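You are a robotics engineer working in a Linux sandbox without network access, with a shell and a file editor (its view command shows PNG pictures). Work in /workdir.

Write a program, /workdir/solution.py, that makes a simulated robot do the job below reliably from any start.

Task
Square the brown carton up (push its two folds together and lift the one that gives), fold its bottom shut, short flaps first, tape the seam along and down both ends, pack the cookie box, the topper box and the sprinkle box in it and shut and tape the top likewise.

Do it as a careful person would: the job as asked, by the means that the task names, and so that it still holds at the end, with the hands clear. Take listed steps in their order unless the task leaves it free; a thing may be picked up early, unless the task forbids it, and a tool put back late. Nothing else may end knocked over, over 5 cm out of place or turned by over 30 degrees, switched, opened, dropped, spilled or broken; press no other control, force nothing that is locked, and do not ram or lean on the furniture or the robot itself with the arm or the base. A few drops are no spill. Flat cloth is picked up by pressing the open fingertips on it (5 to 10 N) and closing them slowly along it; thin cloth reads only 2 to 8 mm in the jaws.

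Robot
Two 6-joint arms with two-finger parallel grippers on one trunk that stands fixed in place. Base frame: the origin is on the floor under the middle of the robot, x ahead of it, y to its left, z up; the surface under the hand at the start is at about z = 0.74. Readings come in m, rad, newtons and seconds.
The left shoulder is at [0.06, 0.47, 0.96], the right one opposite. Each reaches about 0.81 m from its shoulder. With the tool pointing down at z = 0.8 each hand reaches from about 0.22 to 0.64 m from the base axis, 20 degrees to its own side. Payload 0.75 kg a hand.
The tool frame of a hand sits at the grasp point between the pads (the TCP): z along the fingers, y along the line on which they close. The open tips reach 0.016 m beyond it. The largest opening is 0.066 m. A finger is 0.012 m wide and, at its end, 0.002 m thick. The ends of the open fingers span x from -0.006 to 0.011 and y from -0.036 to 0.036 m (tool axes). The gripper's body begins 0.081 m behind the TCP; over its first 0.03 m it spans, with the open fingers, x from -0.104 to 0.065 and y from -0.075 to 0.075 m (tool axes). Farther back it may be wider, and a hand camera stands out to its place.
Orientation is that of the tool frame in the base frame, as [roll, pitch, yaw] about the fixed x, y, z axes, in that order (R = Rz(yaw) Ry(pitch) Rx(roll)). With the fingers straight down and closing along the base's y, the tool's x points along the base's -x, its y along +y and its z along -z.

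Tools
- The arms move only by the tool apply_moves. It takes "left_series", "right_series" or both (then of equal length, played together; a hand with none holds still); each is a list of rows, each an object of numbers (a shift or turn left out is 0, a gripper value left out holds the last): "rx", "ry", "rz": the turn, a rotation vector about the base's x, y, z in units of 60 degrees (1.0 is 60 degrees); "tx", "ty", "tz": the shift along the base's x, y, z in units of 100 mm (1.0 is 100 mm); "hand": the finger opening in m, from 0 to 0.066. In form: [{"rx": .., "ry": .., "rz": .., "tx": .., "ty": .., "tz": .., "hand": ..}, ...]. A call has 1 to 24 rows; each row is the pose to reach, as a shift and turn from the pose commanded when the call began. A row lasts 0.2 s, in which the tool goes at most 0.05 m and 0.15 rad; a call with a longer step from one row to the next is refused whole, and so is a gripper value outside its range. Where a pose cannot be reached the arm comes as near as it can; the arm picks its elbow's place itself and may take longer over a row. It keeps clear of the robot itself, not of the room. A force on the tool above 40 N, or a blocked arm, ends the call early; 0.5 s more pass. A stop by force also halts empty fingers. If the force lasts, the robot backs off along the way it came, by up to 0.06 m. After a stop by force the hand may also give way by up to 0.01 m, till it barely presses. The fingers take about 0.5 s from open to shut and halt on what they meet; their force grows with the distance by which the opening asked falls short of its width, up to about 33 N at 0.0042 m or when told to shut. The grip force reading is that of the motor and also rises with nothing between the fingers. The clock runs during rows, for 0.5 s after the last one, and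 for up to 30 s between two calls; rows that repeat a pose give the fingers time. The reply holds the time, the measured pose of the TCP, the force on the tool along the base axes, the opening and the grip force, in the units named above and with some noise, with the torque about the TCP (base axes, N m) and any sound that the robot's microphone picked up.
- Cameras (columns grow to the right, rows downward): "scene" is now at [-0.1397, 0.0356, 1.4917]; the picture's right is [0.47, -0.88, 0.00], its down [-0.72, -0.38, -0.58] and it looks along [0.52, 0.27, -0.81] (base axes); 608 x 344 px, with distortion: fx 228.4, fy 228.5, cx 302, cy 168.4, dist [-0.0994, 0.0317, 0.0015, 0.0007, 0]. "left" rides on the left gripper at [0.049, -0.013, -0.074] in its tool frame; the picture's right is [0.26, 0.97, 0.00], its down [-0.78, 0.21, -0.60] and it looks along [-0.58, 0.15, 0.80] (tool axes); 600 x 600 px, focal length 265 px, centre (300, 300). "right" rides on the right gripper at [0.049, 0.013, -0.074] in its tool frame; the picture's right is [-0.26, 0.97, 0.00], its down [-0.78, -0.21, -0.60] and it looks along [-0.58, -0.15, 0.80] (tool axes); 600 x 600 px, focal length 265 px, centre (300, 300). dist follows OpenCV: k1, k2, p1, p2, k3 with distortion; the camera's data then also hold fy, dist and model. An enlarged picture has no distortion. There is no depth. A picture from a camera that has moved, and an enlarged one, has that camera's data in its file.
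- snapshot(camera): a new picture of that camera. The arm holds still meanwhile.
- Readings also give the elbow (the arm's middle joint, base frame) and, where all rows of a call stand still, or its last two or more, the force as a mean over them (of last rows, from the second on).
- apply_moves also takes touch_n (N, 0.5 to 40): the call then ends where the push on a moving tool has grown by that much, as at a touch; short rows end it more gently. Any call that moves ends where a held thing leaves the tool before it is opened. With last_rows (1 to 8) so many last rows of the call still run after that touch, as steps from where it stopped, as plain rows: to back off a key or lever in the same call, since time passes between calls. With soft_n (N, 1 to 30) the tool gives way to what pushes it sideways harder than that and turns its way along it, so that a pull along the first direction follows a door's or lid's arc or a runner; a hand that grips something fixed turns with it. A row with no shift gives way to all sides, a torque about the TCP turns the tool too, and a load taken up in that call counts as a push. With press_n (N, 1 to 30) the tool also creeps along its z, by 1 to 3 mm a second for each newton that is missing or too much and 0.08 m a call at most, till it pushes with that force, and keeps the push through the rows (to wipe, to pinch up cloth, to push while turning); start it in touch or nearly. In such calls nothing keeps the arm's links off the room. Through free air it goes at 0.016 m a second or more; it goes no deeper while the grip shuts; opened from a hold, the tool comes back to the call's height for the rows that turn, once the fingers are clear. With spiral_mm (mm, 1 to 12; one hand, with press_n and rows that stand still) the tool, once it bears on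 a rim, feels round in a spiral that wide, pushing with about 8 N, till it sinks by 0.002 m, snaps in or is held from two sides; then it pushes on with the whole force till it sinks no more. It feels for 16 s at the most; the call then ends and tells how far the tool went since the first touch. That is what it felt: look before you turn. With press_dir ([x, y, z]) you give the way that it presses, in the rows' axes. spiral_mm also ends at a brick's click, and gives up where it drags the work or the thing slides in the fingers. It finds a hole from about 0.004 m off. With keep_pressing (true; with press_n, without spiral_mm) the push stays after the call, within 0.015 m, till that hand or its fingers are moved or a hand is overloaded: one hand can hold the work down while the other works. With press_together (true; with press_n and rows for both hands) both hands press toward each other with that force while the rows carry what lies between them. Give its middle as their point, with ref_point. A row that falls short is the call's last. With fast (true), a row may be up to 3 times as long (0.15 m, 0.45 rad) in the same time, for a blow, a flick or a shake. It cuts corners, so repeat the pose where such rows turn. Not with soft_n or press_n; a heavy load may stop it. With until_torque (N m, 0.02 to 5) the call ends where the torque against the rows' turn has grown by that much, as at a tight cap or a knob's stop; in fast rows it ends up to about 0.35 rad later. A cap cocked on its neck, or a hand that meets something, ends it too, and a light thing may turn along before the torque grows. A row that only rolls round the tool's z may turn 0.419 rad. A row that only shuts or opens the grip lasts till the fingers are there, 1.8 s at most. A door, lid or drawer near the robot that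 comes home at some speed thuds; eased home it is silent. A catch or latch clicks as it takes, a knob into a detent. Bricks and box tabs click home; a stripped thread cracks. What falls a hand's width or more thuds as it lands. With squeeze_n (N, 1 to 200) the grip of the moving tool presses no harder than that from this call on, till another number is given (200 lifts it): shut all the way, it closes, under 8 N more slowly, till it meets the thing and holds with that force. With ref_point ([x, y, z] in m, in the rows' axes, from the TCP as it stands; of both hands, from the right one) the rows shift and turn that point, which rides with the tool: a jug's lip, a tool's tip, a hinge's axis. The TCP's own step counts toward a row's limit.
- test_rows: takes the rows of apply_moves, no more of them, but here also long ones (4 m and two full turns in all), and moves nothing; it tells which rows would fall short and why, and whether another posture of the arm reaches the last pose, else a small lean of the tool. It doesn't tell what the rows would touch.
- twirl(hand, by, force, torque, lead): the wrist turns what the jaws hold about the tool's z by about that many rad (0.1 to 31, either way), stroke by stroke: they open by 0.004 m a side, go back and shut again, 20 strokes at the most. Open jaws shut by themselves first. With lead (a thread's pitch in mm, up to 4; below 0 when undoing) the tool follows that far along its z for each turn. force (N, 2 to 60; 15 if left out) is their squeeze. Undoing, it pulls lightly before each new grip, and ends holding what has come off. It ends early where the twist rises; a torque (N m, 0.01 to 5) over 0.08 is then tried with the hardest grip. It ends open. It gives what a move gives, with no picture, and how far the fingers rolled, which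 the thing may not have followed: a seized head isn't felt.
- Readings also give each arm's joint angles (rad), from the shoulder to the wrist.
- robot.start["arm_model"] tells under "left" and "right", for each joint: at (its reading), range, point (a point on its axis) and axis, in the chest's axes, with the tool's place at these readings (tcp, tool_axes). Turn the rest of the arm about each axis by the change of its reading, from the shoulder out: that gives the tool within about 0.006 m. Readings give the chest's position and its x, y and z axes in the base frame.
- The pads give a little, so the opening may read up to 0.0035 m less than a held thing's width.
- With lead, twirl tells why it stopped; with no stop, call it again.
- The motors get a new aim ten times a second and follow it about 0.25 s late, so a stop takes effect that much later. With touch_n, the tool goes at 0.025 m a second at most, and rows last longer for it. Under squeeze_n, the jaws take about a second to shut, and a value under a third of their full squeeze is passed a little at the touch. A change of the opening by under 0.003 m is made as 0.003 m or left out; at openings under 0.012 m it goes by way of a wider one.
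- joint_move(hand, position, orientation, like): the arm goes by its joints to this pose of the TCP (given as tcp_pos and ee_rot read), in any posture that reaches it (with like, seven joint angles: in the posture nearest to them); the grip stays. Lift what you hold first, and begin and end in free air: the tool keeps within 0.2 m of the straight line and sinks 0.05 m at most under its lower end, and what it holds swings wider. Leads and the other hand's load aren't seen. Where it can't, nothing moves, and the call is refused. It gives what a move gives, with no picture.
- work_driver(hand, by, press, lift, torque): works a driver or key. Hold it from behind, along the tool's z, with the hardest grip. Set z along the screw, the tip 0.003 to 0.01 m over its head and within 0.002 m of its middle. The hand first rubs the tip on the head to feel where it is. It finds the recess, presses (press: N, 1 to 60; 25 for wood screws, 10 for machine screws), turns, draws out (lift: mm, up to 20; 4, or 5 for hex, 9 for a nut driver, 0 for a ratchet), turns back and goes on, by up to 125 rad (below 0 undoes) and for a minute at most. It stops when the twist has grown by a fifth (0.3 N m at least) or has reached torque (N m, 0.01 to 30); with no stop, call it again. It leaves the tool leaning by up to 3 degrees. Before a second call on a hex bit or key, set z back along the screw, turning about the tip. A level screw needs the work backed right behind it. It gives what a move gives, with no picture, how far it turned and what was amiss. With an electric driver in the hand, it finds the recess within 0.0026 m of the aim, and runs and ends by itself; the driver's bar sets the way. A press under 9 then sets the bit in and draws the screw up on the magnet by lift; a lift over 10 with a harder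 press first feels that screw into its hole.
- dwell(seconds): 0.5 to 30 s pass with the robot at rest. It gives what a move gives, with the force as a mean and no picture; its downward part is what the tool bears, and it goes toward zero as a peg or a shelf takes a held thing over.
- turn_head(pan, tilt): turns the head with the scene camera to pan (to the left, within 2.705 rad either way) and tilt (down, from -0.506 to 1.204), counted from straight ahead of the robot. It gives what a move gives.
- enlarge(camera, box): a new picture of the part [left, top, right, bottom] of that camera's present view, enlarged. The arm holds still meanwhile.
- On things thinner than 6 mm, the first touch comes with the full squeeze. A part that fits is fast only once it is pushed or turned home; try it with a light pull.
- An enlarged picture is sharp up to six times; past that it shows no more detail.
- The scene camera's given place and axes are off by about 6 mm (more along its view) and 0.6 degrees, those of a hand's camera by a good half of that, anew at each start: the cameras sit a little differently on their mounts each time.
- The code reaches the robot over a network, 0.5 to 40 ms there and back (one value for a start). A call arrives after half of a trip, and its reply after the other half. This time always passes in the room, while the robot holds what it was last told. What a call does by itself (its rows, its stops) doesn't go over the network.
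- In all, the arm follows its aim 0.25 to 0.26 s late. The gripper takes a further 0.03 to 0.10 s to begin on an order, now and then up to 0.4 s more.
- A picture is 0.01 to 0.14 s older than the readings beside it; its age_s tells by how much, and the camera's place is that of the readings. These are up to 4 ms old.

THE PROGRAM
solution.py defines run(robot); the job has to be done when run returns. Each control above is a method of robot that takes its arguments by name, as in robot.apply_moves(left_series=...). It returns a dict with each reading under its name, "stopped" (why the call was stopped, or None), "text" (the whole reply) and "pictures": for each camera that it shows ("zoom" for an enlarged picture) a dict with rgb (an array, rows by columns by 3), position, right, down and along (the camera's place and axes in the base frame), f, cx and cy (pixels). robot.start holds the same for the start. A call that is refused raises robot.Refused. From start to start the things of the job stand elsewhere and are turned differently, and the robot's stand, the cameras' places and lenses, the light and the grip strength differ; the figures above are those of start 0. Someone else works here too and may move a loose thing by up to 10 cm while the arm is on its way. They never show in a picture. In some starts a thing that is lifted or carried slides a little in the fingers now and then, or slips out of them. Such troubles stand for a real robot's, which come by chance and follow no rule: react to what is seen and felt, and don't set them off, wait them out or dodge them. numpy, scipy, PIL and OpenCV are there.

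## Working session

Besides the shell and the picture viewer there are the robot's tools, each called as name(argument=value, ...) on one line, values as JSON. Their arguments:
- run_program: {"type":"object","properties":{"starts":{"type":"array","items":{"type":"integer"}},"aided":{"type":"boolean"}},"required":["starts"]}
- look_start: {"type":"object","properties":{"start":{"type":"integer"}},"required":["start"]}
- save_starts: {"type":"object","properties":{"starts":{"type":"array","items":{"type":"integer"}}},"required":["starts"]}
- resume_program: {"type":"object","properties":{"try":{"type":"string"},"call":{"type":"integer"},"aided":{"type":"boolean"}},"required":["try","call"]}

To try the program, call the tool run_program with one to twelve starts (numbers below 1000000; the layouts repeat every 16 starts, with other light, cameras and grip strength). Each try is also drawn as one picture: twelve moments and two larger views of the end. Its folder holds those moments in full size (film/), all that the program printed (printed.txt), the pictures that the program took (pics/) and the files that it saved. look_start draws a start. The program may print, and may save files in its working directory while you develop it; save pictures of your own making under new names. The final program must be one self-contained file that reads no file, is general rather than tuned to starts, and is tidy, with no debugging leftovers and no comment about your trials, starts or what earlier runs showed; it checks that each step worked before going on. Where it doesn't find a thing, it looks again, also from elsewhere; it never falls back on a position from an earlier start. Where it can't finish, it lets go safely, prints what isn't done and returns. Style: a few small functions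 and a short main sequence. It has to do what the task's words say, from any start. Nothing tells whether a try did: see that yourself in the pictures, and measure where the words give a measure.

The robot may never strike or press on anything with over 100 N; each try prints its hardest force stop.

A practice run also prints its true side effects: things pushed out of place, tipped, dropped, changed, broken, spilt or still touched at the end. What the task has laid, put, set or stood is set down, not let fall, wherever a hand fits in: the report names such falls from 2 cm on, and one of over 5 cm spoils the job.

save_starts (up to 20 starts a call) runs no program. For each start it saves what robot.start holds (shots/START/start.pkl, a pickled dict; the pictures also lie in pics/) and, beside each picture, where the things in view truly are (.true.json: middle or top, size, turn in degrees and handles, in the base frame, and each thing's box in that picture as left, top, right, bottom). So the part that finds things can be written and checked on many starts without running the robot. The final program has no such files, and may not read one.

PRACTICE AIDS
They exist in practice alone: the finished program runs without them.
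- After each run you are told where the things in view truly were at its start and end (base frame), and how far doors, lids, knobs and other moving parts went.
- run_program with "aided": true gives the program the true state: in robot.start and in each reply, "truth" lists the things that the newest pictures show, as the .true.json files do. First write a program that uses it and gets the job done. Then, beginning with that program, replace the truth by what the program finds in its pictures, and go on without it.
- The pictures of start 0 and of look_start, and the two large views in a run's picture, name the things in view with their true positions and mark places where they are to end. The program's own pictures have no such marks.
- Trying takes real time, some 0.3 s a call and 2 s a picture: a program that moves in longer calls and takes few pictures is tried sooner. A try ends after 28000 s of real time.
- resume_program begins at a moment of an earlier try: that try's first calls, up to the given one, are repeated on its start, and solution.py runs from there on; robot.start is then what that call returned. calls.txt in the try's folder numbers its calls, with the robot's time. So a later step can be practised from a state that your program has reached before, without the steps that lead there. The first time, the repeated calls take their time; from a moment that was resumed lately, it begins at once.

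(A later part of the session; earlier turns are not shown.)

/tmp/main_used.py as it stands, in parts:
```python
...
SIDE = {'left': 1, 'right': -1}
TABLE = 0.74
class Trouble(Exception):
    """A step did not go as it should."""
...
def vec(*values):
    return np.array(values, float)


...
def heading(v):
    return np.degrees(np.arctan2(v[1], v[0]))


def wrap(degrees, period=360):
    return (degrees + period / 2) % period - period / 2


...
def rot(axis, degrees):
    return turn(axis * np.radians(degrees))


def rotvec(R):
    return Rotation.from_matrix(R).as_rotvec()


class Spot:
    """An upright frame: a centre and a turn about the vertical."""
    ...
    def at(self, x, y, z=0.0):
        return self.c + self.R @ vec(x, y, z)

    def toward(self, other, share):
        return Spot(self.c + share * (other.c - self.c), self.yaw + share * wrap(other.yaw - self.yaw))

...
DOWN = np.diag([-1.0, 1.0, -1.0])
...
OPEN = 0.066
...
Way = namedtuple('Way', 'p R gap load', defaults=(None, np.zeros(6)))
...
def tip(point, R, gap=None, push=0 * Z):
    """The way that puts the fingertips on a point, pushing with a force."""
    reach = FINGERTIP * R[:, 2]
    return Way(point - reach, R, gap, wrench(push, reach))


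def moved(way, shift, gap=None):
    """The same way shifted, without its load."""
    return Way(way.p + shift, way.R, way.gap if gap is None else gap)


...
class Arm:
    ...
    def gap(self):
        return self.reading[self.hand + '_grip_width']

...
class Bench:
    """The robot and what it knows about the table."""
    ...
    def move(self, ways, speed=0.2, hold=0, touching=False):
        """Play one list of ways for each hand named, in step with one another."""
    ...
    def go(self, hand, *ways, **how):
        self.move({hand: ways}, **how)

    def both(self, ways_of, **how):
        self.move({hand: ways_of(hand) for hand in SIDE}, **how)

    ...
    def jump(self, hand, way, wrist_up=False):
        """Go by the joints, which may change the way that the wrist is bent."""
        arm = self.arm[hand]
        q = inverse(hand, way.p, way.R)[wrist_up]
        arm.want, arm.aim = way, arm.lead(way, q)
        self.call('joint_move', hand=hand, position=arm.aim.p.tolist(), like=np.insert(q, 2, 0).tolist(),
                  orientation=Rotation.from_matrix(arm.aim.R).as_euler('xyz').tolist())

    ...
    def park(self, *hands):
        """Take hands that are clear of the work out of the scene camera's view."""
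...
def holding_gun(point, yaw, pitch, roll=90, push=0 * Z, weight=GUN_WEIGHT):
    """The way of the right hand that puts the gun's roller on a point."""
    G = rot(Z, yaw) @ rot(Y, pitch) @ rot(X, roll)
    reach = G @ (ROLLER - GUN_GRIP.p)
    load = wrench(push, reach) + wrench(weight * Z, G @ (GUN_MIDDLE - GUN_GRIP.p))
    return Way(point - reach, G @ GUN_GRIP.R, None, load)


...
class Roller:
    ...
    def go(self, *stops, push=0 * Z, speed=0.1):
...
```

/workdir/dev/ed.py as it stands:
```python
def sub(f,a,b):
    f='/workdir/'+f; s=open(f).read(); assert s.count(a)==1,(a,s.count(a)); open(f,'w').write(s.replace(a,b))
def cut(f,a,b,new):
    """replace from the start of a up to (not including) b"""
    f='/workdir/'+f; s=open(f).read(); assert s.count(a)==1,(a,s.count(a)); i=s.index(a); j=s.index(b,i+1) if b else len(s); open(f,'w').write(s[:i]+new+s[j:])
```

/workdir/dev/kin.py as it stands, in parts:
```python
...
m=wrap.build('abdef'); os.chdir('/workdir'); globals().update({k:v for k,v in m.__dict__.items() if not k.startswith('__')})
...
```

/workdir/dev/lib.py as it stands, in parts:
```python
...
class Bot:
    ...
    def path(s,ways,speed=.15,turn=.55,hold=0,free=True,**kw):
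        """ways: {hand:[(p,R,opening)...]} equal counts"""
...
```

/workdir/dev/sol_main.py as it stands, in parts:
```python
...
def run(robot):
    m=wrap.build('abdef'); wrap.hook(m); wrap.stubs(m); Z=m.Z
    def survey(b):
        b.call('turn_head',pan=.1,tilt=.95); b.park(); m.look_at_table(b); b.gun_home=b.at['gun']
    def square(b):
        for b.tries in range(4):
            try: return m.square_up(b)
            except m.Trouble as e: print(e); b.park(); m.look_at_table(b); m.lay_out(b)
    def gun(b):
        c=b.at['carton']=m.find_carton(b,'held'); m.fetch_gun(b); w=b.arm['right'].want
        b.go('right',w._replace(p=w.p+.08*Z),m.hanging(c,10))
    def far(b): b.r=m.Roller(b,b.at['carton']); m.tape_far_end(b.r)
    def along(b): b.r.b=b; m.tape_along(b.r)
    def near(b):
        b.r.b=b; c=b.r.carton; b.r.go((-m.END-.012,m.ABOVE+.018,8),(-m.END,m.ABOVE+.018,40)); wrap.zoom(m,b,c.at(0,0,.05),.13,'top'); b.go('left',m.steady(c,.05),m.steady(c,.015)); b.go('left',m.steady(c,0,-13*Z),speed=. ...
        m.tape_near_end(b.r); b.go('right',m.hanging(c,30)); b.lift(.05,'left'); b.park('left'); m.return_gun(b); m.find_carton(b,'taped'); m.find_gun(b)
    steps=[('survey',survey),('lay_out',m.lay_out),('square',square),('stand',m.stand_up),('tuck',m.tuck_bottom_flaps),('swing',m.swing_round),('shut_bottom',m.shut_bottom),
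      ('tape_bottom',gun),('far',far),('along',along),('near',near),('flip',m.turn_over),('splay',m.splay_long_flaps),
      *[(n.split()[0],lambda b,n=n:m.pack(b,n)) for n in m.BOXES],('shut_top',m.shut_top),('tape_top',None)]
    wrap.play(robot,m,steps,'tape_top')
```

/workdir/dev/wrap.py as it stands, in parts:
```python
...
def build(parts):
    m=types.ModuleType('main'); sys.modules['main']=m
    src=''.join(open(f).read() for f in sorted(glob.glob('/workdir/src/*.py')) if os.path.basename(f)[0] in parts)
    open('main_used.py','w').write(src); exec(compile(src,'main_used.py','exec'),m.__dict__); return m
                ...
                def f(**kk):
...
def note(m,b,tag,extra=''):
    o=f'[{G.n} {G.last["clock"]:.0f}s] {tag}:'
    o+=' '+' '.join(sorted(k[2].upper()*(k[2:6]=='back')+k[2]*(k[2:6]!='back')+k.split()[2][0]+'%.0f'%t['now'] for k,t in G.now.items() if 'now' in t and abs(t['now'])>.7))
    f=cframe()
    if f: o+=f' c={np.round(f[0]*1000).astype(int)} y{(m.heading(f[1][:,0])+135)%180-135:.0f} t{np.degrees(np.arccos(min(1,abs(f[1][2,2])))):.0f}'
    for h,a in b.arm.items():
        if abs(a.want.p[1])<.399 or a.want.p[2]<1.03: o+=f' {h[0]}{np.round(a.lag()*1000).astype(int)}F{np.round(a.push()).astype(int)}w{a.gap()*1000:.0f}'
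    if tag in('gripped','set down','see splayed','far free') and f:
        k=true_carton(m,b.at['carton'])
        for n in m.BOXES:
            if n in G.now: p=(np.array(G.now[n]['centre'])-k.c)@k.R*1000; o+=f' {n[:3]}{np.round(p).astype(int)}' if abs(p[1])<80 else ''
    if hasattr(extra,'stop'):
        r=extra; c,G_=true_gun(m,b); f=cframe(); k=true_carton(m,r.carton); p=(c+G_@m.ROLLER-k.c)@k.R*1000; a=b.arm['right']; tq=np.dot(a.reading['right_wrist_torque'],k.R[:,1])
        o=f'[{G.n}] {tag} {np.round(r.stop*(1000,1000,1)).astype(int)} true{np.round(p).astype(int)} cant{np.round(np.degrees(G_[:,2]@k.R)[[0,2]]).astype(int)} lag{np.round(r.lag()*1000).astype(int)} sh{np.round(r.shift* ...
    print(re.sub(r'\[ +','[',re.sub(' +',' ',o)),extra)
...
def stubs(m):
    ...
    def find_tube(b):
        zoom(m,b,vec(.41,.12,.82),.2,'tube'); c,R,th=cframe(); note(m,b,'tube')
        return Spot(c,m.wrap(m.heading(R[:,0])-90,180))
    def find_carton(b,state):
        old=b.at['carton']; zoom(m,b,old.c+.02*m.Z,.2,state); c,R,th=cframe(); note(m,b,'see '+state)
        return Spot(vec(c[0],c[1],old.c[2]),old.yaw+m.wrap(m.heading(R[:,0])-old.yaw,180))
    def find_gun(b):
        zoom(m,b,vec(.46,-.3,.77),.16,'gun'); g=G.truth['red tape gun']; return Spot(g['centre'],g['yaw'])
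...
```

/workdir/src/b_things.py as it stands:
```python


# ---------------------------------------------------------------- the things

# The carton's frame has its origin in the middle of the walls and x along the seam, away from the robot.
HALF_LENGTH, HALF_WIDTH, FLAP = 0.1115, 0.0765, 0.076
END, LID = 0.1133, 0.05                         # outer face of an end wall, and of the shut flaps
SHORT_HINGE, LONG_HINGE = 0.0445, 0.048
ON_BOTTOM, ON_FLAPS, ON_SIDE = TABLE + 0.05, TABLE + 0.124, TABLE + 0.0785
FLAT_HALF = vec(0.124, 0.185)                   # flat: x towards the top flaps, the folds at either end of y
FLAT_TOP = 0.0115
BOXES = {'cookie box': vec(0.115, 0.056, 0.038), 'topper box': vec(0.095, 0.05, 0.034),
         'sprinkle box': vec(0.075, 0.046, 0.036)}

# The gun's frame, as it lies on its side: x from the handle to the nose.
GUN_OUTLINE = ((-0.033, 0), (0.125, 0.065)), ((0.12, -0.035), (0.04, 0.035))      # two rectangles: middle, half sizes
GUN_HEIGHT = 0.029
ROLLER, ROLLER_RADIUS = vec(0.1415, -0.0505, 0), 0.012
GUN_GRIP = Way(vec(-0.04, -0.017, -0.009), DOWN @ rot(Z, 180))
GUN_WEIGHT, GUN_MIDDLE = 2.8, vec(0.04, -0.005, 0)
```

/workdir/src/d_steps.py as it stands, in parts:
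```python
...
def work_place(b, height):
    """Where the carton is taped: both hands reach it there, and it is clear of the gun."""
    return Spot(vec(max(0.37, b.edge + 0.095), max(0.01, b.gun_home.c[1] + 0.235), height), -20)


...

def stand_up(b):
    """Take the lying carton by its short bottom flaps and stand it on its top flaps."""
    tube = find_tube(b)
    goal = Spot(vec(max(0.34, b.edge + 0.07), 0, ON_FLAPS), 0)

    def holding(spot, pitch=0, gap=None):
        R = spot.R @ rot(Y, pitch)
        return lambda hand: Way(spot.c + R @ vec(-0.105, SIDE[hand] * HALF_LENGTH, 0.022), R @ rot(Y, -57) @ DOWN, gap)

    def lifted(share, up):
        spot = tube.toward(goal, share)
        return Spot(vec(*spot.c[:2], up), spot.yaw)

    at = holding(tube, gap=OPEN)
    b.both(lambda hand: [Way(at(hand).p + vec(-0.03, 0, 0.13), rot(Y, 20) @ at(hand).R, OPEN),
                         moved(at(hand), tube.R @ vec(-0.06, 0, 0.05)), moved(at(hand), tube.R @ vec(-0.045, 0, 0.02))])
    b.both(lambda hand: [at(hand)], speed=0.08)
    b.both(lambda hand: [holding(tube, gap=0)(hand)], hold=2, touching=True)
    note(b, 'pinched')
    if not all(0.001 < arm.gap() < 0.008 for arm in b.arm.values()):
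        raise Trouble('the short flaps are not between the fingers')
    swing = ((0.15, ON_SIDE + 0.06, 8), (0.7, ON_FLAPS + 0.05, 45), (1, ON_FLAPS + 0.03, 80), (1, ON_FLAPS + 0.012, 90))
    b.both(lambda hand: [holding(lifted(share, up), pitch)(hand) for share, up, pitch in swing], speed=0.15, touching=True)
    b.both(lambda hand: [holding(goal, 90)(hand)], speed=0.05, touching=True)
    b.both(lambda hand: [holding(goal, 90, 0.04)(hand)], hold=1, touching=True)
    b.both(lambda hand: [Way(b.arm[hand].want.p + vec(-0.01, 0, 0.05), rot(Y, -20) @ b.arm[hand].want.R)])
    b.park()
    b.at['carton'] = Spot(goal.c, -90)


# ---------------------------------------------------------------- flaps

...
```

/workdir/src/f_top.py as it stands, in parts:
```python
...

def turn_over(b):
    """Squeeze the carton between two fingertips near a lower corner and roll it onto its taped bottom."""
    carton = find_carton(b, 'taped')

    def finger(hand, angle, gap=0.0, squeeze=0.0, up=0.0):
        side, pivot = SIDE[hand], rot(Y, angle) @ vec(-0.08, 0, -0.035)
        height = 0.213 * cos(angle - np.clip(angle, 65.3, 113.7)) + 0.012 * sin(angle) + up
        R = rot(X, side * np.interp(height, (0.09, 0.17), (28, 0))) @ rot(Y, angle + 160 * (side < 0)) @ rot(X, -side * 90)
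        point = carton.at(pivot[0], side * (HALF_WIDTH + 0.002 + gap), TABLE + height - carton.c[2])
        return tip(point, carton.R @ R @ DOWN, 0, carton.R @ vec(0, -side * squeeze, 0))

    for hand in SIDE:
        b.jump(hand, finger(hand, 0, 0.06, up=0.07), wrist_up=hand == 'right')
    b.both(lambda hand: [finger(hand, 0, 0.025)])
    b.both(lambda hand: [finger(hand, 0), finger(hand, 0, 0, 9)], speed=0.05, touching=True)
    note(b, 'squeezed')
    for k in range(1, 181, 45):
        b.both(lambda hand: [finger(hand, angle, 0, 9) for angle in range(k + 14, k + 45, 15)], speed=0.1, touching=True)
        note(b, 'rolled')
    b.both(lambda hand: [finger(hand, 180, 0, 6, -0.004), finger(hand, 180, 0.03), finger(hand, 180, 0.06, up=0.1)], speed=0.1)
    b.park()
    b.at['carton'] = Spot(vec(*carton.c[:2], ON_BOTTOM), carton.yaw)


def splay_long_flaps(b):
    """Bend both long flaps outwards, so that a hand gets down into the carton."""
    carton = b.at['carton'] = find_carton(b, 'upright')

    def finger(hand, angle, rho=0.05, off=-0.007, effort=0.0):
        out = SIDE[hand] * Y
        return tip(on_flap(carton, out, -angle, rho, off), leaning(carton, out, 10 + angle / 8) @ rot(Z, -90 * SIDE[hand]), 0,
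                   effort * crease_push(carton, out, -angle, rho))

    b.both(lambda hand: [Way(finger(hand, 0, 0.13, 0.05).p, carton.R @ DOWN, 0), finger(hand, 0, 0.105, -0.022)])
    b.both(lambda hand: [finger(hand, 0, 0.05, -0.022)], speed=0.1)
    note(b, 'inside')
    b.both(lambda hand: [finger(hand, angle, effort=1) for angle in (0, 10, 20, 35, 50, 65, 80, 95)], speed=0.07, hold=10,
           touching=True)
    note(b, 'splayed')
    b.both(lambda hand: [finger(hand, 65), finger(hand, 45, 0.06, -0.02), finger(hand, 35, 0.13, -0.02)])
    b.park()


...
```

```bash
cd /workdir/dev; python - <<'E'
from ed import *
cut('src/d_steps.py','def stand_up(b):','# ---------------------------------------------------------------- flaps','''def tip_up(b, lying, pinches, swing, goal):
    """Pinch upright flaps of the carton, which lies with them towards the robot, and turn it till they point up.

    The swing's stops are (share of the way to the goal, height of the carton's middle, angle).
    """
    def holding(spot, pitch=0, gap=None):
        R = spot.R @ rot(Y, pitch)
        return {hand: Way(spot.c + R @ point, R @ rot(Y, -57) @ DOWN, gap) for hand, point in pinches.items()}

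    def play(*stops, **how):
        b.move({hand: [stop[hand] for stop in stops] for hand in pinches}, **how)

    b.move({hand: [Way(way.p + vec(-0.03, 0, 0.15), rot(Y, 20) @ way.R, OPEN), moved(way, lying.R @ vec(-0.06, 0, 0.05)),
                   moved(way, lying.R @ vec(-0.045, 0, 0.02))] for hand, way in holding(lying, gap=OPEN).items()})
    play(holding(lying), speed=0.08)
    play(holding(lying, gap=0), hold=2, touching=True)
    note(b, 'pinched')
    if not all(0.001 < b.arm[hand].gap() < 0.008 for hand in pinches):
        raise Trouble('the flaps are not between the fingers')
    play(*[holding(Spot(vec(*lying.toward(goal, share).c[:2], up), lying.toward(goal, share).yaw), pitch)
           for share, up, pitch in swing], speed=0.15, touching=True)
    note(b, 'swung')
    play(holding(goal, 90), speed=0.05, touching=True)
    play(holding(goal, 90, 0.04), hold=1, touching=True)
    b.move({hand: [Way(way.p + vec(-0.01, 0, 0.06), rot(Y, -20) @ way.R)] for hand, way in holding(goal, 90).items()})
    b.park(*pinches)


def stand_up(b):
    """Take the lying carton by its short bottom flaps and stand it on its top flaps."""
    goal = Spot(vec(max(0.34, b.edge + 0.07), 0, ON_FLAPS), 0)
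    swing = ((0.15, ON_SIDE + 0.06, 8), (0.7, ON_FLAPS + 0.05, 45), (1, ON_FLAPS + 0.03, 80), (1, ON_FLAPS + 0.012, 90))
    tip_up(b, find_tube(b), {hand: vec(-0.105, side * HALF_LENGTH, 0.022) for hand, side in SIDE.items()}, swing, goal)
    b.at['carton'] = Spot(goal.c, -90)


''')
cut('src/f_top.py','def turn_over(b):','def splay_long_flaps','''def lay_on_end(b):
    """Lift the carton between two fingertips near one end, so that it swings round, and lower it on the other end."""
    carton = find_carton(b, 'taped')

    def finger(hand, along, height, angle, squeeze=0.0, gap=0.0):
        side = SIDE[hand]
        R = rot(X, side * 12) @ rot(Y, angle + 180 * (side < 0)) @ rot(X, -side * 90)
        point = carton.at(along, side * (HALF_WIDTH + 0.002 + gap), TABLE + height - carton.c[2])
        return tip(point, carton.R @ R @ DOWN, 0, carton.R @ vec(0, -side * squeeze, 0))

    def play(*stops, **how):
        b.both(lambda hand: [finger(hand, *stop) for stop in stops], **how)

    for hand in SIDE:
        b.jump(hand, finger(hand, -0.06, 0.19, 0, gap=0.06), wrist_up=hand == 'right')
    play((-0.06, 0.12, 0, 0, 0.03))
    play((-0.06, 0.12, 0), (-0.06, 0.12, 0, 11), speed=0.05, touching=True)
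    note(b, 'squeezed')
    play((-0.04, 0.19, 25, 11), (0.0, 0.25, 55, 11), speed=0.1, touching=True)
    note(b, 'lifted')
    play((0.03, 0.25, 100, 11), speed=0.1, touching=True)
    note(b, 'rolled')
    play((0.04, 0.2, 92, 11), (0.04, 0.173, 90, 11), (0.04, 0.165, 90, 5), speed=0.06, touching=True)
    note(b, 'lowered')
    play((0.04, 0.165, 90, 0, 0.03), (0.04, 0.27, 70, 0, 0.09))
    b.park()
    b.at['carton'] = Spot(vec(*carton.at(0.04, 0)[:2], ON_END), carton.yaw)


def stand_on_bottom(b):
    """Take the carton, which lies on its end, by a long flap and stand it on its taped bottom."""
    goal = work_place(b, ON_BOTTOM)
    swing = ((0.1, ON_END + 0.02, 5), (0.5, ON_END + 0.035, 35), (0.9, ON_END, 65), (1, ON_BOTTOM + 0.02, 90))
    tip_up(b, find_carton(b, 'on end'), {'right': vec(-0.105, -HALF_WIDTH, 0)}, swing, goal)
    b.at['carton'] = goal


''')
sub('src/b_things.py',"ON_BOTTOM, ON_FLAPS, ON_SIDE = TABLE + 0.05, TABLE + 0.124, TABLE + 0.0785","ON_BOTTOM, ON_FLAPS, ON_SIDE, ON_END = TABLE + vec(LID, 0.124, 0.0785, END)")
sub('dev/wrap.py',"        return Spot(vec(c[0],c[1],old.c[2]),old.yaw+m.wrap(m.heading(R[:,0])-old.yaw,180))\n    def find_gun","        return Spot(vec(c[0],c[1],old.c[2]),old.yaw+m.wrap(m.heading(R[:,1])-90-old.yaw,180))\n    def find_gun")
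sub('dev/wrap.py',"y{(m.heading(f[1][:,0])+135)%180-135:.0f}","y{(m.heading(f[1][:,1])+45)%180-135:.0f}")
sub('dev/sol_main.py',"('flip',m.turn_over),","('flip',m.lay_on_end),('upright',m.stand_on_bottom),")
E
python t8.py; cp sol_main.py ../solution.py
```

```text
-30 left 0 0 margin 0.26 rate 0.05 wrist 0.567 elbow 0.402 [ 0.3  0.6  1.6  1.3  1.6 -0.7] [0.3 0.8 0.9 1.3 1.8 1. ]
-30 right 180 1 margin 0.49 rate 0.05 wrist 0.290 elbow 0.000 [ 1.2  0.1  2.6  0.1 -1.  -1.6] [ 0.7 -0.2  2.6 -0.6 -0.7  0.1]
pinch margin 0.30 rate 0.09 wrist 0.568 elbow 0.000 [ 0.3 -0.4  2.   0.   1.5  0.3] [0.8 0.7 1.1 0.5 1.6 1.1]
-20 left -45 0 margin 0.44 rate 0.05 wrist 0.504 elbow 0.414 [ 0.3  0.5  1.9  1.4  1.4 -1.6] [0.3 0.6 1.4 1.3 1.6 0. ]
-20 left 0 0 margin 0.44 rate 0.05 wrist 0.504 elbow 0.414 [ 0.3  0.5  1.9  1.4  1.4 -0.8] [0.3 0.6 1.4 1.3 1.6 0.8]
-20 left 90 1 margin 0.26 rate 0.05 wrist 0.504 elbow 0.414 [ 0.3  0.5  1.9 -1.7 -1.4 -2.4] [ 0.3  0.6  1.4 -1.8 -1.6 -0.8]
-20 left 135 1 margin 0.26 rate 0.05 wrist 0.504 elbow 0.414 [ 0.3  0.5  1.9 -1.7 -1.4 -1.6] [ 0.3  0.6  1.4 -1.8 -1.6  0. ]
-20 left 180 1 margin 0.26 rate 0.05 wrist 0.504 elbow 0.414 [ 0.3  0.5  1.9 -1.7 -1.4 -0.8] [ 0.3  0.6  1.4 -1.8 -1.6  0.8]
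-20 right -45 0 margin 0.21 rate 0.06 wrist 0.314 elbow 0.000 [ 0.9  0.1  2.6  2.7  1.  -2.2] [ 0.4 -0.1  2.5  2.   0.9 -0.4]
-20 right 0 0 margin 0.21 rate 0.06 wrist 0.314 elbow 0.000 [ 0.9  0.1  2.6  2.7  1.  -1.4] [ 0.4 -0.1  2.5  2.   0.9  0.4]
-20 right 90 0 margin 0.21 rate 0.06 wrist 0.314 elbow 0.000 [0.9 0.1 2.6 2.7 1.  0.2] [ 0.4 -0.1  2.5  2.   0.9  1.9]
-20 right 135 1 margin 0.48 rate 0.06 wrist 0.314 elbow 0.000 [ 0.9  0.1  2.6 -0.4 -1.  -2.2] [ 0.4 -0.1  2.5 -1.1 -0.9 -0.4]
-20 right 180 1 margin 0.48 rate 0.06 wrist 0.314 elbow 0.000 [ 0.9  0.1  2.6 -0.4 -1.  -1.4] [ 0.4 -0.1  2.5 -1.1 -0.9  0.4]
pinch margin 0.50 rate 0.06 wrist 0.549 elbow 0.000 [ 0.3 -0.4  2.   0.   1.5  0.3] [0.8 0.7 1.1 0.5 1.6 1.1]
-10 left 0 0 margin 0.56 rate 0.05 wrist 0.444 elbow 0.428 [ 0.4  0.4  2.2  1.6  1.3 -0.9] [0.2 0.4 1.7 1.4 1.4 0.7]
-10 left 180 1 margin 0.43 rate 0.05 wrist 0.444 elbow 0.428 [ 0.4  0.4  2.2 -1.5 -1.3 -0.9] [ 0.2  0.4  1.7 -1.7 -1.4  0.7]
-10 right 0 0 margin 0.57 rate 0.06 wrist 0.350 elbow 0.000 [ 0.6  0.2  2.5  2.2  1.1 -1.2] [0.3 0.1 2.3 1.7 1.1 0.5]
-10 right 180 1 margin 0.57 rate 0.06 wrist 0.350 elbow 0.000 [ 0.6  0.2  2.5 -0.9 -1.1 -1.2] [ 0.3  0.1  2.3 -1.4 -1.1  0.5]
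pinch margin 0.50 rate 0.07 wrist 0.549 elbow 0.000 [ 0.3 -0.4  2.   0.   1.5  0.3] [0.8 0.7 1.1 0.5 1.6 1.1]
```

resume_program(try="runs/049_start11", call=121, aided=true)

```text
start 11: the program ran to its end; ended at 386 s after 97 calls; force stops 0; side effects: order carton back top is still touched; order carton front top is still touched; picture: runs/051_start11/film.png
truly, at the start (base frame, m): cookie box middle [0.619, 0.215, 0.759], turned -132.0 degrees; brown carton inside top [0.381, 0.14, 0.818], turned -90.0 degrees; topper box middle [0.625, 0.426, 0.757], turned 88.0 degrees; sprinkle box middle [0.505, -0.179, 0.758], turned 169.0 degrees; brown carton back bottom flap middle [0.337, -0.01, 0.751], turned to 0.0 degrees (shut 90.0, open 0.0); brown carton back wall middle [0.423, -0.01, 0.751], turned to 178.0 degrees (shut 90.0, open 0.0); brown carton front bottom flap middle [0.337, 0.14, 0.742], turned to 0.0 degrees (shut 90.0, open 0.0); brown carton left bottom flap middle [0.341, 0.175, 0.748], turned to 0.0 degrees (shut 90.0, open 0.0); brown carton back top flap middle [0.509, -0.01, 0.751], turned to 0.0 degrees (shut 90.0, open 0.0); brown carton left wall middle [0.423, 0.175, 0.748], turned to 2.0 degrees (shut 90.0, open 0.0); brown carton front top flap middle [0.509, 0.14, 0.742], turned to 0.0 degrees (shut 90.0, open 0.0); brown carton left top flap middle [0.505, 0.175, 0.748], turned to 0.0 degrees (shut 90.0, open 0.0); red tape gun middle [0.452, -0.321, 0.769], turned 10.0 degrees
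truly, at the end (base frame, m): brown carton middle [0.339, -0.078, 0.79], turned 158.0 degrees; cookie box middle [0.325, 0.013, 0.766], turned 67.0 degrees; topper box middle [0.388, -0.016, 0.763], turned 63.0 degrees; sprinkle box middle [0.328, 0.008, 0.803], turned -111.0 degrees; brown carton right top flap middle [0.302, 0.018, 0.834], turned to 90.0 degrees (shut 90.0, open 0.0); brown carton right wall middle [0.268, 0.034, 0.79], turned to 92.2 degrees (shut 90.0, open 0.0); brown carton front top flap middle [0.354, -0.043, 0.838], turned to 90.3 degrees (shut 90.0, open 0.0); brown carton back top flap middle [0.389, 0.026, 0.839], turned to 88.0 degrees (shut 90.0, open 0.0); brown carton right bottom flap middle [0.302, 0.018, 0.745], turned to 89.8 degrees (shut 90.0, open 0.0); brown carton back wall middle [0.403, 0.061, 0.79], turned to 87.8 degrees (shut 90.0, open 0.0); brown carton front bottom flap middle [0.354, -0.043, 0.742], turned to 90.1 degrees (shut 90.0, open 0.0); brown carton back bottom flap middle [0.389, 0.026, 0.742], turned to 90.0 degrees (shut 90.0, open 0.0); brown carton left top flap middle [0.44, -0.035, 0.834], turned to 90.0 degrees (shut 90.0, open 0.0); brown carton left bottom flap middle [0.44, -0.035, 0.745], turned to 89.8 degrees (shut 90.0, open 0.0); brown carton left wall middle [0.474, -0.051, 0.79], turned to 92.2 degrees (shut 90.0, open 0.0); small dropper bottle middle [0.358, -0.529, 0.773], turned -115.0 degrees
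truly, parts that move: brown carton back bottom flap turns from 90 (shut) to 0 (open) degrees: 0 at the start, 0 to 90.5 on the way, 90 at the end; brown carton back wall turns from 90 (shut) to 0 (open) degrees: 178 at the start, 87.7 to 178 on the way, 87.8 at the end; brown carton front bottom flap turns from 90 (shut) to 0 (open) degrees: 0 at the start, 0 to 90.3 on the way, 90.1 at the end; brown carton left bottom flap turns from 90 (shut) to 0 (open) degrees: 0 at the start, 0 to 94.7 on the way, 89.8 at the end; brown carton back top flap turns from 90 (shut) to 0 (open) degrees: 0 at the start, -92.1 to 90.3 on the way, 88 at the end; brown carton left wall turns from 90 (shut) to 0 (open) degrees: 2 at the start, 2 to 92.3 on the way, 92.2 at the end; brown carton front top flap turns from 90 (shut) to 0 (open) degrees: 0 at the start, -94.6 to 90.3 on the way, 90.3 at the end; brown carton left top flap turns from 90 (shut) to 0 (open) degrees: 0 at the start, -0.9 to 149 on the way, 90 at the end
c=[367 -11 790] y-22 t0 l[0 0 0]F[0 0 0]w57 coo[-48 2 -21] 
  ?? 166 left wrist 0.587 [0.333 0.002 0.82 ]
== topper call 167 t=292 rt=226
   table car[367 -11]-23
[169 292s] see splayed: Bt-49 ft-50 lt-1 rt1 c=[367 -11 790] y-23 t0 coo[-50 2 -24] 
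[173 298s] gripped: Bt-49 ft-50 lt-1 c=[367 -10 790] y-24 t0 l[-4 -1 -2]F[-4 0 1]w51 coo[-50 0 -24] 
   held off [-1. -1. -5.] 65.0
  ?? 177 left wrist 0.589 [ 0.374 -0.013  0.881]
  ?? 178 left wrist 0.588 [ 0.387 -0.018  0.784]
[178 309s] set down: Bb90 Bt-49 Bw88 fb90 ft-50 lb90 lt-1 lw92 rt1 rw92 c=[367 -11 790] y-22 t0 l[0 -1 -1]F[1 -2 -2]w49 coo[-50 2 -24] top[20 0 -26] 
  ?? 179 left wrist 0.588 [ 0.387 -0.018  0.778]
  ?? 180 left wrist 0.588 [ 0.387 -0.018  0.794]
== sprinkle call 181 t=317 rt=294
   table 
   table spr[ 547 -174]168
[189 326s] see splayed: Bt-49 ft-50 lt-1 rt1 c=[367 -11 790] y-23 t0 coo[-50 2 -24] top[19 0 -27] spr[230 -79 -32] 
[193 332s] gripped: Bb90 Bt-49 Bw88 fb90 ft-50 lb90 lt-1 lw92 rb90 rw92 c=[367 -10 790] y-22 t0 r[-3 -2 1]F[-4 -3 3]w46 coo[-50 2 -24] top[19 0 -27] 
   held off [  3. -13.  -1.] -113.0
[198 339s] set down: Bb90 Bt-49 Bw88 fb90 ft-50 lb90 lt-1 lw92 rb90 rt1 rw92 c=[367 -11 790] y-22 t0 r[1 1 -1]F[1 2 -1]w46 coo[-50 2 -24] top[19 0 -27] spr[-44 0 20] 
== shut_top call 201 t=346 rt=362
[202 346s] see splayed: Bt-49 Bw88 ft-50 lt-1 rt1 c=[367 -10 790] y-23 t0 coo[-50 2 -24] top[19 0 -27] spr[-45 -2 13] 
[204 351s] short shut: Bb90 Bt-50 Bw88 fb90 ft-50 lb90 lt92 lw92 rb90 rt94 rw92 c=[367 -11 790] y-22 t0 l[2 5 -3]F[0 3 -5]w0 r[-5 4 -2]F[1 3 -6]w0 
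[207 363s] far tucked: Bb90 Bt-52 Bw88 fb90 ft-50 lb90 lt149 lw92 rb90 rt99 rw92 c=[368 -9 790] y-22 t0 l[2 3 0]F[-7 6 -6]w0 r[-1 -6 -6]F[4 -6 -4]w0 
[208 364s] far free: Bb90 Bt-52 Bw88 fb90 ft-50 lb90 lt90 lw92 rb90 rt99 rw92 c=[368 -9 790] y-22 t0 l[2 3 0]F[0 3 -6]w0 r[-2 -2 -7]F[-1 -1 -3]w0 coo[-51 3 -24] top[19 -1 -27] spr[-46 -2 13] 
[210 371s] right shut: Bb90 Bt-52 Bw88 fb90 ft90 lb90 lt90 lw92 rb90 rt99 rw92 c=[368 -9 790] y-22 t0 l[2 4 1]F[-1 5 -5]w0 r[-1 0 -2]F[0 0 -12]w0 
[213 378s] left shut: Bb90 Bt90 Bw88 fb90 ft90 lb90 lt90 lw92 rb90 rt90 rw92 c=[368 -9 790] y-22 t0 l[-1 1 0]F[-1 2 -10]w0 r[-1 -2 -2]F[-2 -4 -10]w0 
[214 380s] slid: Bb90 Bt90 Bw88 fb90 ft90 lb90 lt90 lw92 rb90 rt90 rw92 c=[369 -9 790] y-22 t0 l[-1 1 0]F[-1 3 -9]w0 r[10 -6 -1]F[5 0 -11]w0 
[218 386s] held: Bb90 Bt88 Bw88 fb90 ft90 lb90 lt90 lw92 rb90 rt90 rw92 c=[371 -9 790] y-22 t0 l[-2 -1 -3]F[1 -3 -17]w60 
stop before tape_top call 218
```

```bash
cd /workdir; head -24 runs/051_start11/printed.txt | cut -c1-230; ls runs/051_start11/st
```

```text
resumed 050_start11/st/121_flip.ck 0.00
== flip call 121 t=205 rt=2
[122 205s] see taped: Bb90 Bw88 fb90 lb95 lw92 c=[371 -2 864] y-27 t0 
[126 213s] squeezed: Bb90 Bt2 Bw88 fb90 lb95 lw92 rb95 rw92 c=[373 0 864] y-27 t0 l[-1 -4 2]F[-5 -13 1]w0 r[-1 -2 -3]F[3 6 0]w0 
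[127 216s] lifted: Bb90 Bt1 Bw88 fb90 lb95 lw92 rb94 rw92 c=[413 -21 940] y-22 t57 l[-1 -2 0]F[-4 -11 0]w0 r[-6 4 0]F[4 13 0]w0 
[128 218s] rolled: Bb90 Bt1 Bw88 fb90 lb94 lw92 rb93 rw92 c=[401 -20 928] y-20 t80 l[-2 -2 -2]F[-5 -11 -1]w0 r[-3 4 -1]F[7 15 -2]w0 
[129 220s] lowered: Bb90 Bt1 Bw88 fb90 lb93 lw92 rb93 rw92 c=[417 -29 854] y-23 t90 l[-2 -1 -4]F[-2 -5 -2]w0 r[0 5 -1]F[11 18 -6]w0 
== upright call 132 t=228 rt=67
[133 228s] see on end: Bt1 fb90 lb93 lw92 c=[417 -30 854] y-23 t90 
[136 234s] pinched: Bb90 Bt1 Bw88 fb90 lb93 lt-1 lw92 rb93 rt1 rw92 c=[415 -36 855] y-24 t90 r[-1 2 3]F[0 1 2]w2 
[137 237s] swung: Bb90 Bt1 Bw88 fb90 ft-2 lb91 lt-1 lw92 rb92 rt1 rw92 c=[372 -4 815] y-20 t5 r[-1 3 2]F[1 2 1]w2 
== splay call 141 t=243 rt=107
[142 243s] see upright: Bt1 Bw88 rt1 c=[369 -2 790] y-20 t0 
[144 249s] inside: Bb90 Bt1 Bw88 fb90 ft-1 lb91 lt-1 lw92 rb92 rt1 rw92 c=[369 -2 790] y-20 t0 l[0 1 -1]F[0 0 -1]w0 r[0 0 -1]F[1 1 -2]w0 
[145 253s] splayed: Bb90 Bt-92 Bw88 fb90 ft-95 lb91 lt-1 lw92 rb91 rt1 rw92 c=[364 -11 790] y-22 t0 l[1 0 1]F[0 0 -5]w0 r[2 -3 1]F[0 -3 -2]w0 
== cookie call 147 t=259 rt=143
   table coo[619 215]-132 top[625 426]88 spr[ 505 -179]169 gun[ 460 -330]9 car[369  -2]-20
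   table coo[582 232]-133
[155 268s] see splayed: Bt-49 ft-51 lt-1 rt1 c=[367 -11 790] y-23 t0 
[159 274s] gripped: Bb90 Bt-49 Bw88 lb91 lt-1 lw92 c=[368 -11 790] y-22 t0 l[-4 1 -2]F[-5 2 1]w57 
   held off [ 1.  1. -3.] 66.0
[164 284s] set down: Bb90 Bt-49 Bw88 fb90 ft-50 lb91 lt-1 lw92 rb90 rt1 rw92 c=[367 -11 790] y-22 t0 l[0 0 0]F[0 0 0]w57 coo[-48 2 -21] 
  ?? 166 left wrist 0.587 [0.333 0.002 0.82 ]
== topper call 167 t=292 rt=226
121_flip.ck
132_upright.ck
141_splay.ck
147_cookie.ck
167_topper.ck
181_sprinkle.ck
201_shut_top.ck
218_tape_top.ck
```

View /workdir/runs/051_start11/film.png

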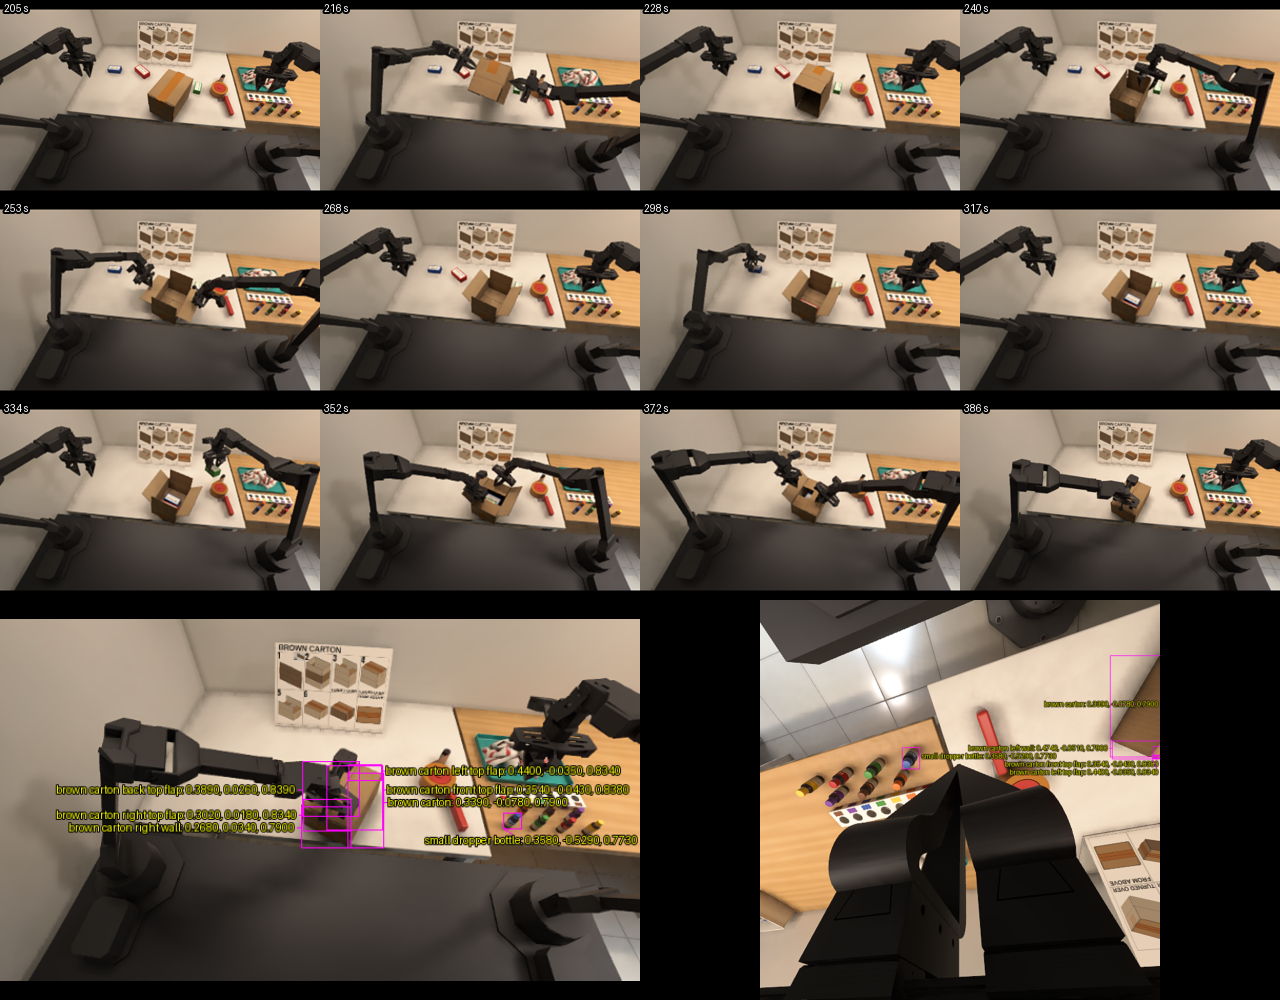

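```bash
cd /workdir; grep -h -E "roll|top|cut" runs/048_start11/printed.txt runs/049_start11/printed.txt | cut -c1-150 | head -40; cat > solution.py <<'E'
import sys,re; sys.path.insert(0,'/workdir/dev')
import wrap, numpy as np
def run(robot):
    m=wrap.build('abdef'); b=m.Bench(robot); vec=m.vec
    b.park('left'); b.go('right',m.Way(vec(.35,-.3,1.05),m.DOWN))
    b.jump('right',m.holding_gun(vec(.42,-.05,.98),-20,10),wrist_up=True)
    a=b.arm['right']; start=a.aim
    def test(ways):
        rows=[]
        for w in ways:
            v=[*(w.p-start.p)*10,*m.rotvec(w.R@start.R.T)/np.radians(60)]; rows.append(dict(zip(('tx','ty','tz','rx','ry','rz'),map(float,v))))
        return robot.test_rows(right_series=rows)['text']
    first=True
    for yaw in (-28,-20,-10):
      for lean in (80,70):
        o=''
        for cx in (.43,.46,.49,.52,.55):
            c=m.Spot(vec(cx,0,.79),yaw); zs=np.arange(.06,-.031,-.01)
            t=test([m.holding_gun(c.at(-.125-.01,0,z),yaw,90-lean) for z in zs])
            if first: print(t[:700]); first=False
            k=re.findall(r'rows? (\d+)',t); o+=' %.2f:%s'%(cx,'%.0f'%(zs[int(k[0])-1]*1000) if k and 'short' in t else 'ok')
        print(yaw,lean,o)
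E
```

```text
[72] roll [125 -10 -52] true[127 -6 -15] cant[-2 -1] lag[1 2 2] sh[-15 -15 0] Tq-0.75 w22.1 c[0 1 0]-0  
[73] roll [125 10 -52] true[127 -3 4] cant[-3 -1] lag[1 3 2] sh[-16 -15 0] Tq-0.88 w22.1 c[0 1 0]-0 rip 
[74] roll [125 30 -52] true[126 -4 24] cant[-2 -1] lag[0 3 3] sh[-17 -15 0] Tq-0.85 w22.1 c[0 1 0]-0  
[75] far top [125 56 -52] true[105 5 65] cant[0 -2] lag[20 -5 -11] sh[-17 -15 0] Tq-0.09 w22.1 c[0 1 0]0 rip 
[81] roll [80 62 0] true[121 -14 35] cant[-2 0] lag[-32 17 20] sh[-17 -15 -21] Tq-0.81 w23.0 c[-4 0 2]-0 rip 
[82] roll [40 62 0] true[109 -7 16] cant[-3 -3] lag[-44 17 19] sh[-17 -15 -40] Tq-1.20 w25.5 c[-5 0 2]0 rip 
[83] roll [5 62 0] true[107 -4 3] cant[-6 -5] lag[-63 17 15] sh[-17 -15 -55] Tq-1.79 w26.7 c[-12 1 0]2 rip 
[85] roll [-40 62 8] true[126 3 8] cant[-17 -34] lag[-37 11 16] sh[-17 -15 -71] Tq-0.86 w22.5 c[-86 86 0]26  
[86] roll [-85 62 8] true[121 15 16] cant[-17 -38] lag[-56 3 3] sh[-17 -15 -74] Tq-1.69 w24.2 c[-86 89 0]28  
[87] near top [-119 62 8] true[120 20 20] cant[-19 -38] lag[-75 -6 -3] sh[-17 -15 -74] Tq-1.93 w25.5 c[-87 91 2]28  
  !! 88 stopped in row 14 (right hand): the arm was blocked; the commanded pose is now the measured one {}
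FAILED near Trouble('stopped in row 14 (right hand): the arm was blocked; the commanded pose is now the measured one') ['near:17', 'go:251', 'move:244
[73] roll [125 -10 -52] true[127 -7 -16] cant[-1 0] lag[2 1 2] sh[-12 -16 0] Tq-0.75 w21.9 c[0 1 0]-0  
[74] roll [125 10 -52] true[125 -7 2] cant[-2 -1] lag[2 4 2] sh[-14 -16 0] Tq-0.87 w22.3 c[0 1 0]-0  
[75] roll [125 30 -52] true[127 -8 19] cant[-2 0] lag[1 4 3] sh[-16 -16 0] Tq-0.89 w22.3 c[0 1 0]-0 rip 
[76] far top [125 62 -52] true[95 7 66] cant[1 -2] lag[29 -9 -9] sh[-17 -16 0] Tq-0.03 w22.3 c[0 1 0]-0 rip 
[81] roll [80 62 0] true[83 -10 61] cant[0 -1] lag[-9 4 0] sh[-17 -16 2] Tq0.21 w21.9 c[-1 1 0]-1 rip 
[82] roll [40 62 0] true[43 -9 61] cant[0 -1] lag[-8 3 -1] sh[-17 -16 2] Tq0.21 w21.9 c[-1 1 0]-1 rip 
[83] roll [5 62 0] true[8 -10 61] cant[0 -1] lag[-9 3 -1] sh[-17 -16 3] Tq0.19 w21.9 c[-1 1 0]-1 rip 
[85] roll [-40 62 8] true[-41 -10 62] cant[0 -1] lag[-7 4 -1] sh[-17 -16 3] Tq0.03 w21.9 c[-1 1 0]-1 rip, 
[86] roll [-85 62 8] true[-88 -11 62] cant[0 -1] lag[-6 4 0] sh[-17 -16 5] Tq0.07 w21.9 c[-1 1 0]-1 rip 
[87] near top [-125 62 8] true[-137 -11 52] cant[1 0] lag[0 4 9] sh[-17 -16 5] Tq0.12 w21.9 c[-1 1 0]-1  
[95] felt top [-83 62 80] true[-96 0 62] cant[5 0] lag[-1 0 1] sh[-17 -16 8] Tq-0.47 w21.9 c[-1 1 0]-1  
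[103] roll [-125 44 80] true[-125 -3 42] cant[5 0] lag[-1 1 1] sh[-3 -19 8] Tq0.70 w21.9 c[-1 1 0]-1 rip 
[104] roll [-125 30 80] true[-124 -6 32] cant[4 0] lag[0 1 -2] sh[-2 -19 8] Tq0.53 w21.9 c[-1 1 0]-1  
[105] roll [-125 10 80] true[-124 -6 13] cant[4 0] lag[0 1 -3] sh[-2 -19 8] Tq0.61 w21.9 c[-1 1 0]-1 rip 
[106] roll [-125 -10 80] true[-124 -6 -6] cant[2 -1] lag[0 -2 -5] sh[-2 -19 8] Tq0.52 w21.9 c[-1 1 0]-1 rip 
[110] cut [-130 -10 30] true[-130 -12 -5] cant[1 -1] lag[-1 -2 -3] sh[-2 -19 8] Tq0.44 w21.9 c[-1 1 0]-1  
stop before flip call 121
```

run_program(starts=[11], aided=true)

```text
start 11: the program ran to its end; ended at 7 s after 33 calls; force stops 0; side effects: none; picture: runs/052_start11/film.png
truly, at the start (base frame, m): cookie box middle [0.619, 0.215, 0.759], turned -132.0 degrees; brown carton inside top [0.381, 0.14, 0.818], turned -90.0 degrees; topper box middle [0.625, 0.426, 0.757], turned 88.0 degrees; sprinkle box middle [0.505, -0.179, 0.758], turned 169.0 degrees; brown carton back bottom flap middle [0.337, -0.01, 0.751], turned to 0.0 degrees (shut 90.0, open 0.0); brown carton back wall middle [0.423, -0.01, 0.751], turned to 178.0 degrees (shut 90.0, open 0.0); brown carton front bottom flap middle [0.337, 0.14, 0.742], turned to 0.0 degrees (shut 90.0, open 0.0); brown carton left bottom flap middle [0.341, 0.175, 0.748], turned to 0.0 degrees (shut 90.0, open 0.0); brown carton back top flap middle [0.509, -0.01, 0.751], turned to 0.0 degrees (shut 90.0, open 0.0); brown carton left wall middle [0.423, 0.175, 0.748], turned to 2.0 degrees (shut 90.0, open 0.0); brown carton front top flap middle [0.509, 0.14, 0.742], turned to 0.0 degrees (shut 90.0, open 0.0); brown carton left top flap middle [0.505,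 0.175, 0.748], turned to 0.0 degrees (shut 90.0, open 0.0); red tape gun middle [0.452, -0.321, 0.769], turned 10.0 degrees
truly, at the end (base frame, m): cookie box middle [0.619, 0.215, 0.759], turned -132.0 degrees; brown carton inside top [0.381, 0.14, 0.818], turned -90.0 degrees; topper box middle [0.625, 0.426, 0.757], turned 88.0 degrees; sprinkle box middle [0.505, -0.179, 0.758], turned 169.0 degrees; brown carton back bottom flap middle [0.337, -0.01, 0.751], turned to 0.0 degrees (shut 90.0, open 0.0); brown carton back wall middle [0.423, -0.01, 0.751], turned to 178.0 degrees (shut 90.0, open 0.0); brown carton front bottom flap middle [0.337, 0.14, 0.742], turned to 0.0 degrees (shut 90.0, open 0.0); brown carton left bottom flap middle [0.341, 0.175, 0.748], turned to 0.0 degrees (shut 90.0, open 0.0); brown carton left wall middle [0.423, 0.175, 0.748], turned to 2.0 degrees (shut 90.0, open 0.0); brown carton back top flap middle [0.509, -0.01, 0.751], turned to 0.0 degrees (shut 90.0, open 0.0); brown carton front top flap middle [0.509, 0.14, 0.742], turned to 0.0 degrees (shut 90.0, open 0.0); brown carton left top flap middle [0.505, 0.175, 0.748], turned to 0.0 degrees (shut 90.0, open 0.0)
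truly, parts that move: brown carton back bottom flap turns from 90 (shut) to 0 (open) degrees: 0 at the start, 0 to 0 on the way, 0 at the end; brown carton back wall turns from 90 (shut) to 0 (open) degrees: 178 at the start, 178 to 178 on the way, 178 at the end; brown carton front bottom flap turns from 90 (shut) to 0 (open) degrees: 0 at the start, 0 to 0 on the way, 0 at the end; brown carton left bottom flap turns from 90 (shut) to 0 (open) degrees: 0 at the start, 0 to 0 on the way, 0 at the end; brown carton back top flap turns from 90 (shut) to 0 (open) degrees: 0 at the start, 0 to 0 on the way, 0 at the end; brown carton left wall turns from 90 (shut) to 0 (open) degrees: 2 at the start, 2 to 2 on the way, 2 at the end; brown carton front top flap turns from 90 (shut) to 0 (open) degrees: 0 at the start, 0 to 0 on the way, 0 at the end; brown carton left top flap turns from 90 (shut) to 0 (open) degrees: 0 at the start, 0 to 0 on the way, 0 at the end
right hand would fall short: row 2, 3, 4, 5, 6, 7, 8, 9, 10 (row 2: the arm would meet the robot's body; short by 0.01 m and 0.0 rad; no clear posture reaches the last pose from here)
-28 80  0.43:50 0.46:50 0.49:50 0.52:40 0.55:-10
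-28 70  0.43:20 0.46:20 0.49:20 0.52:-20 0.55:ok
-20 80  0.43:50 0.46:50 0.49:50 0.52:50 0.55:-10
-20 70  0.43:20 0.46:20 0.49:20 0.52:10 0.55:ok
-10 80  0.43:50 0.46:50 0.49:50 0.52:50 0.55:-10
-10 70  0.43:20 0.46:20 0.49:20 0.52:10 0.55:ok
```

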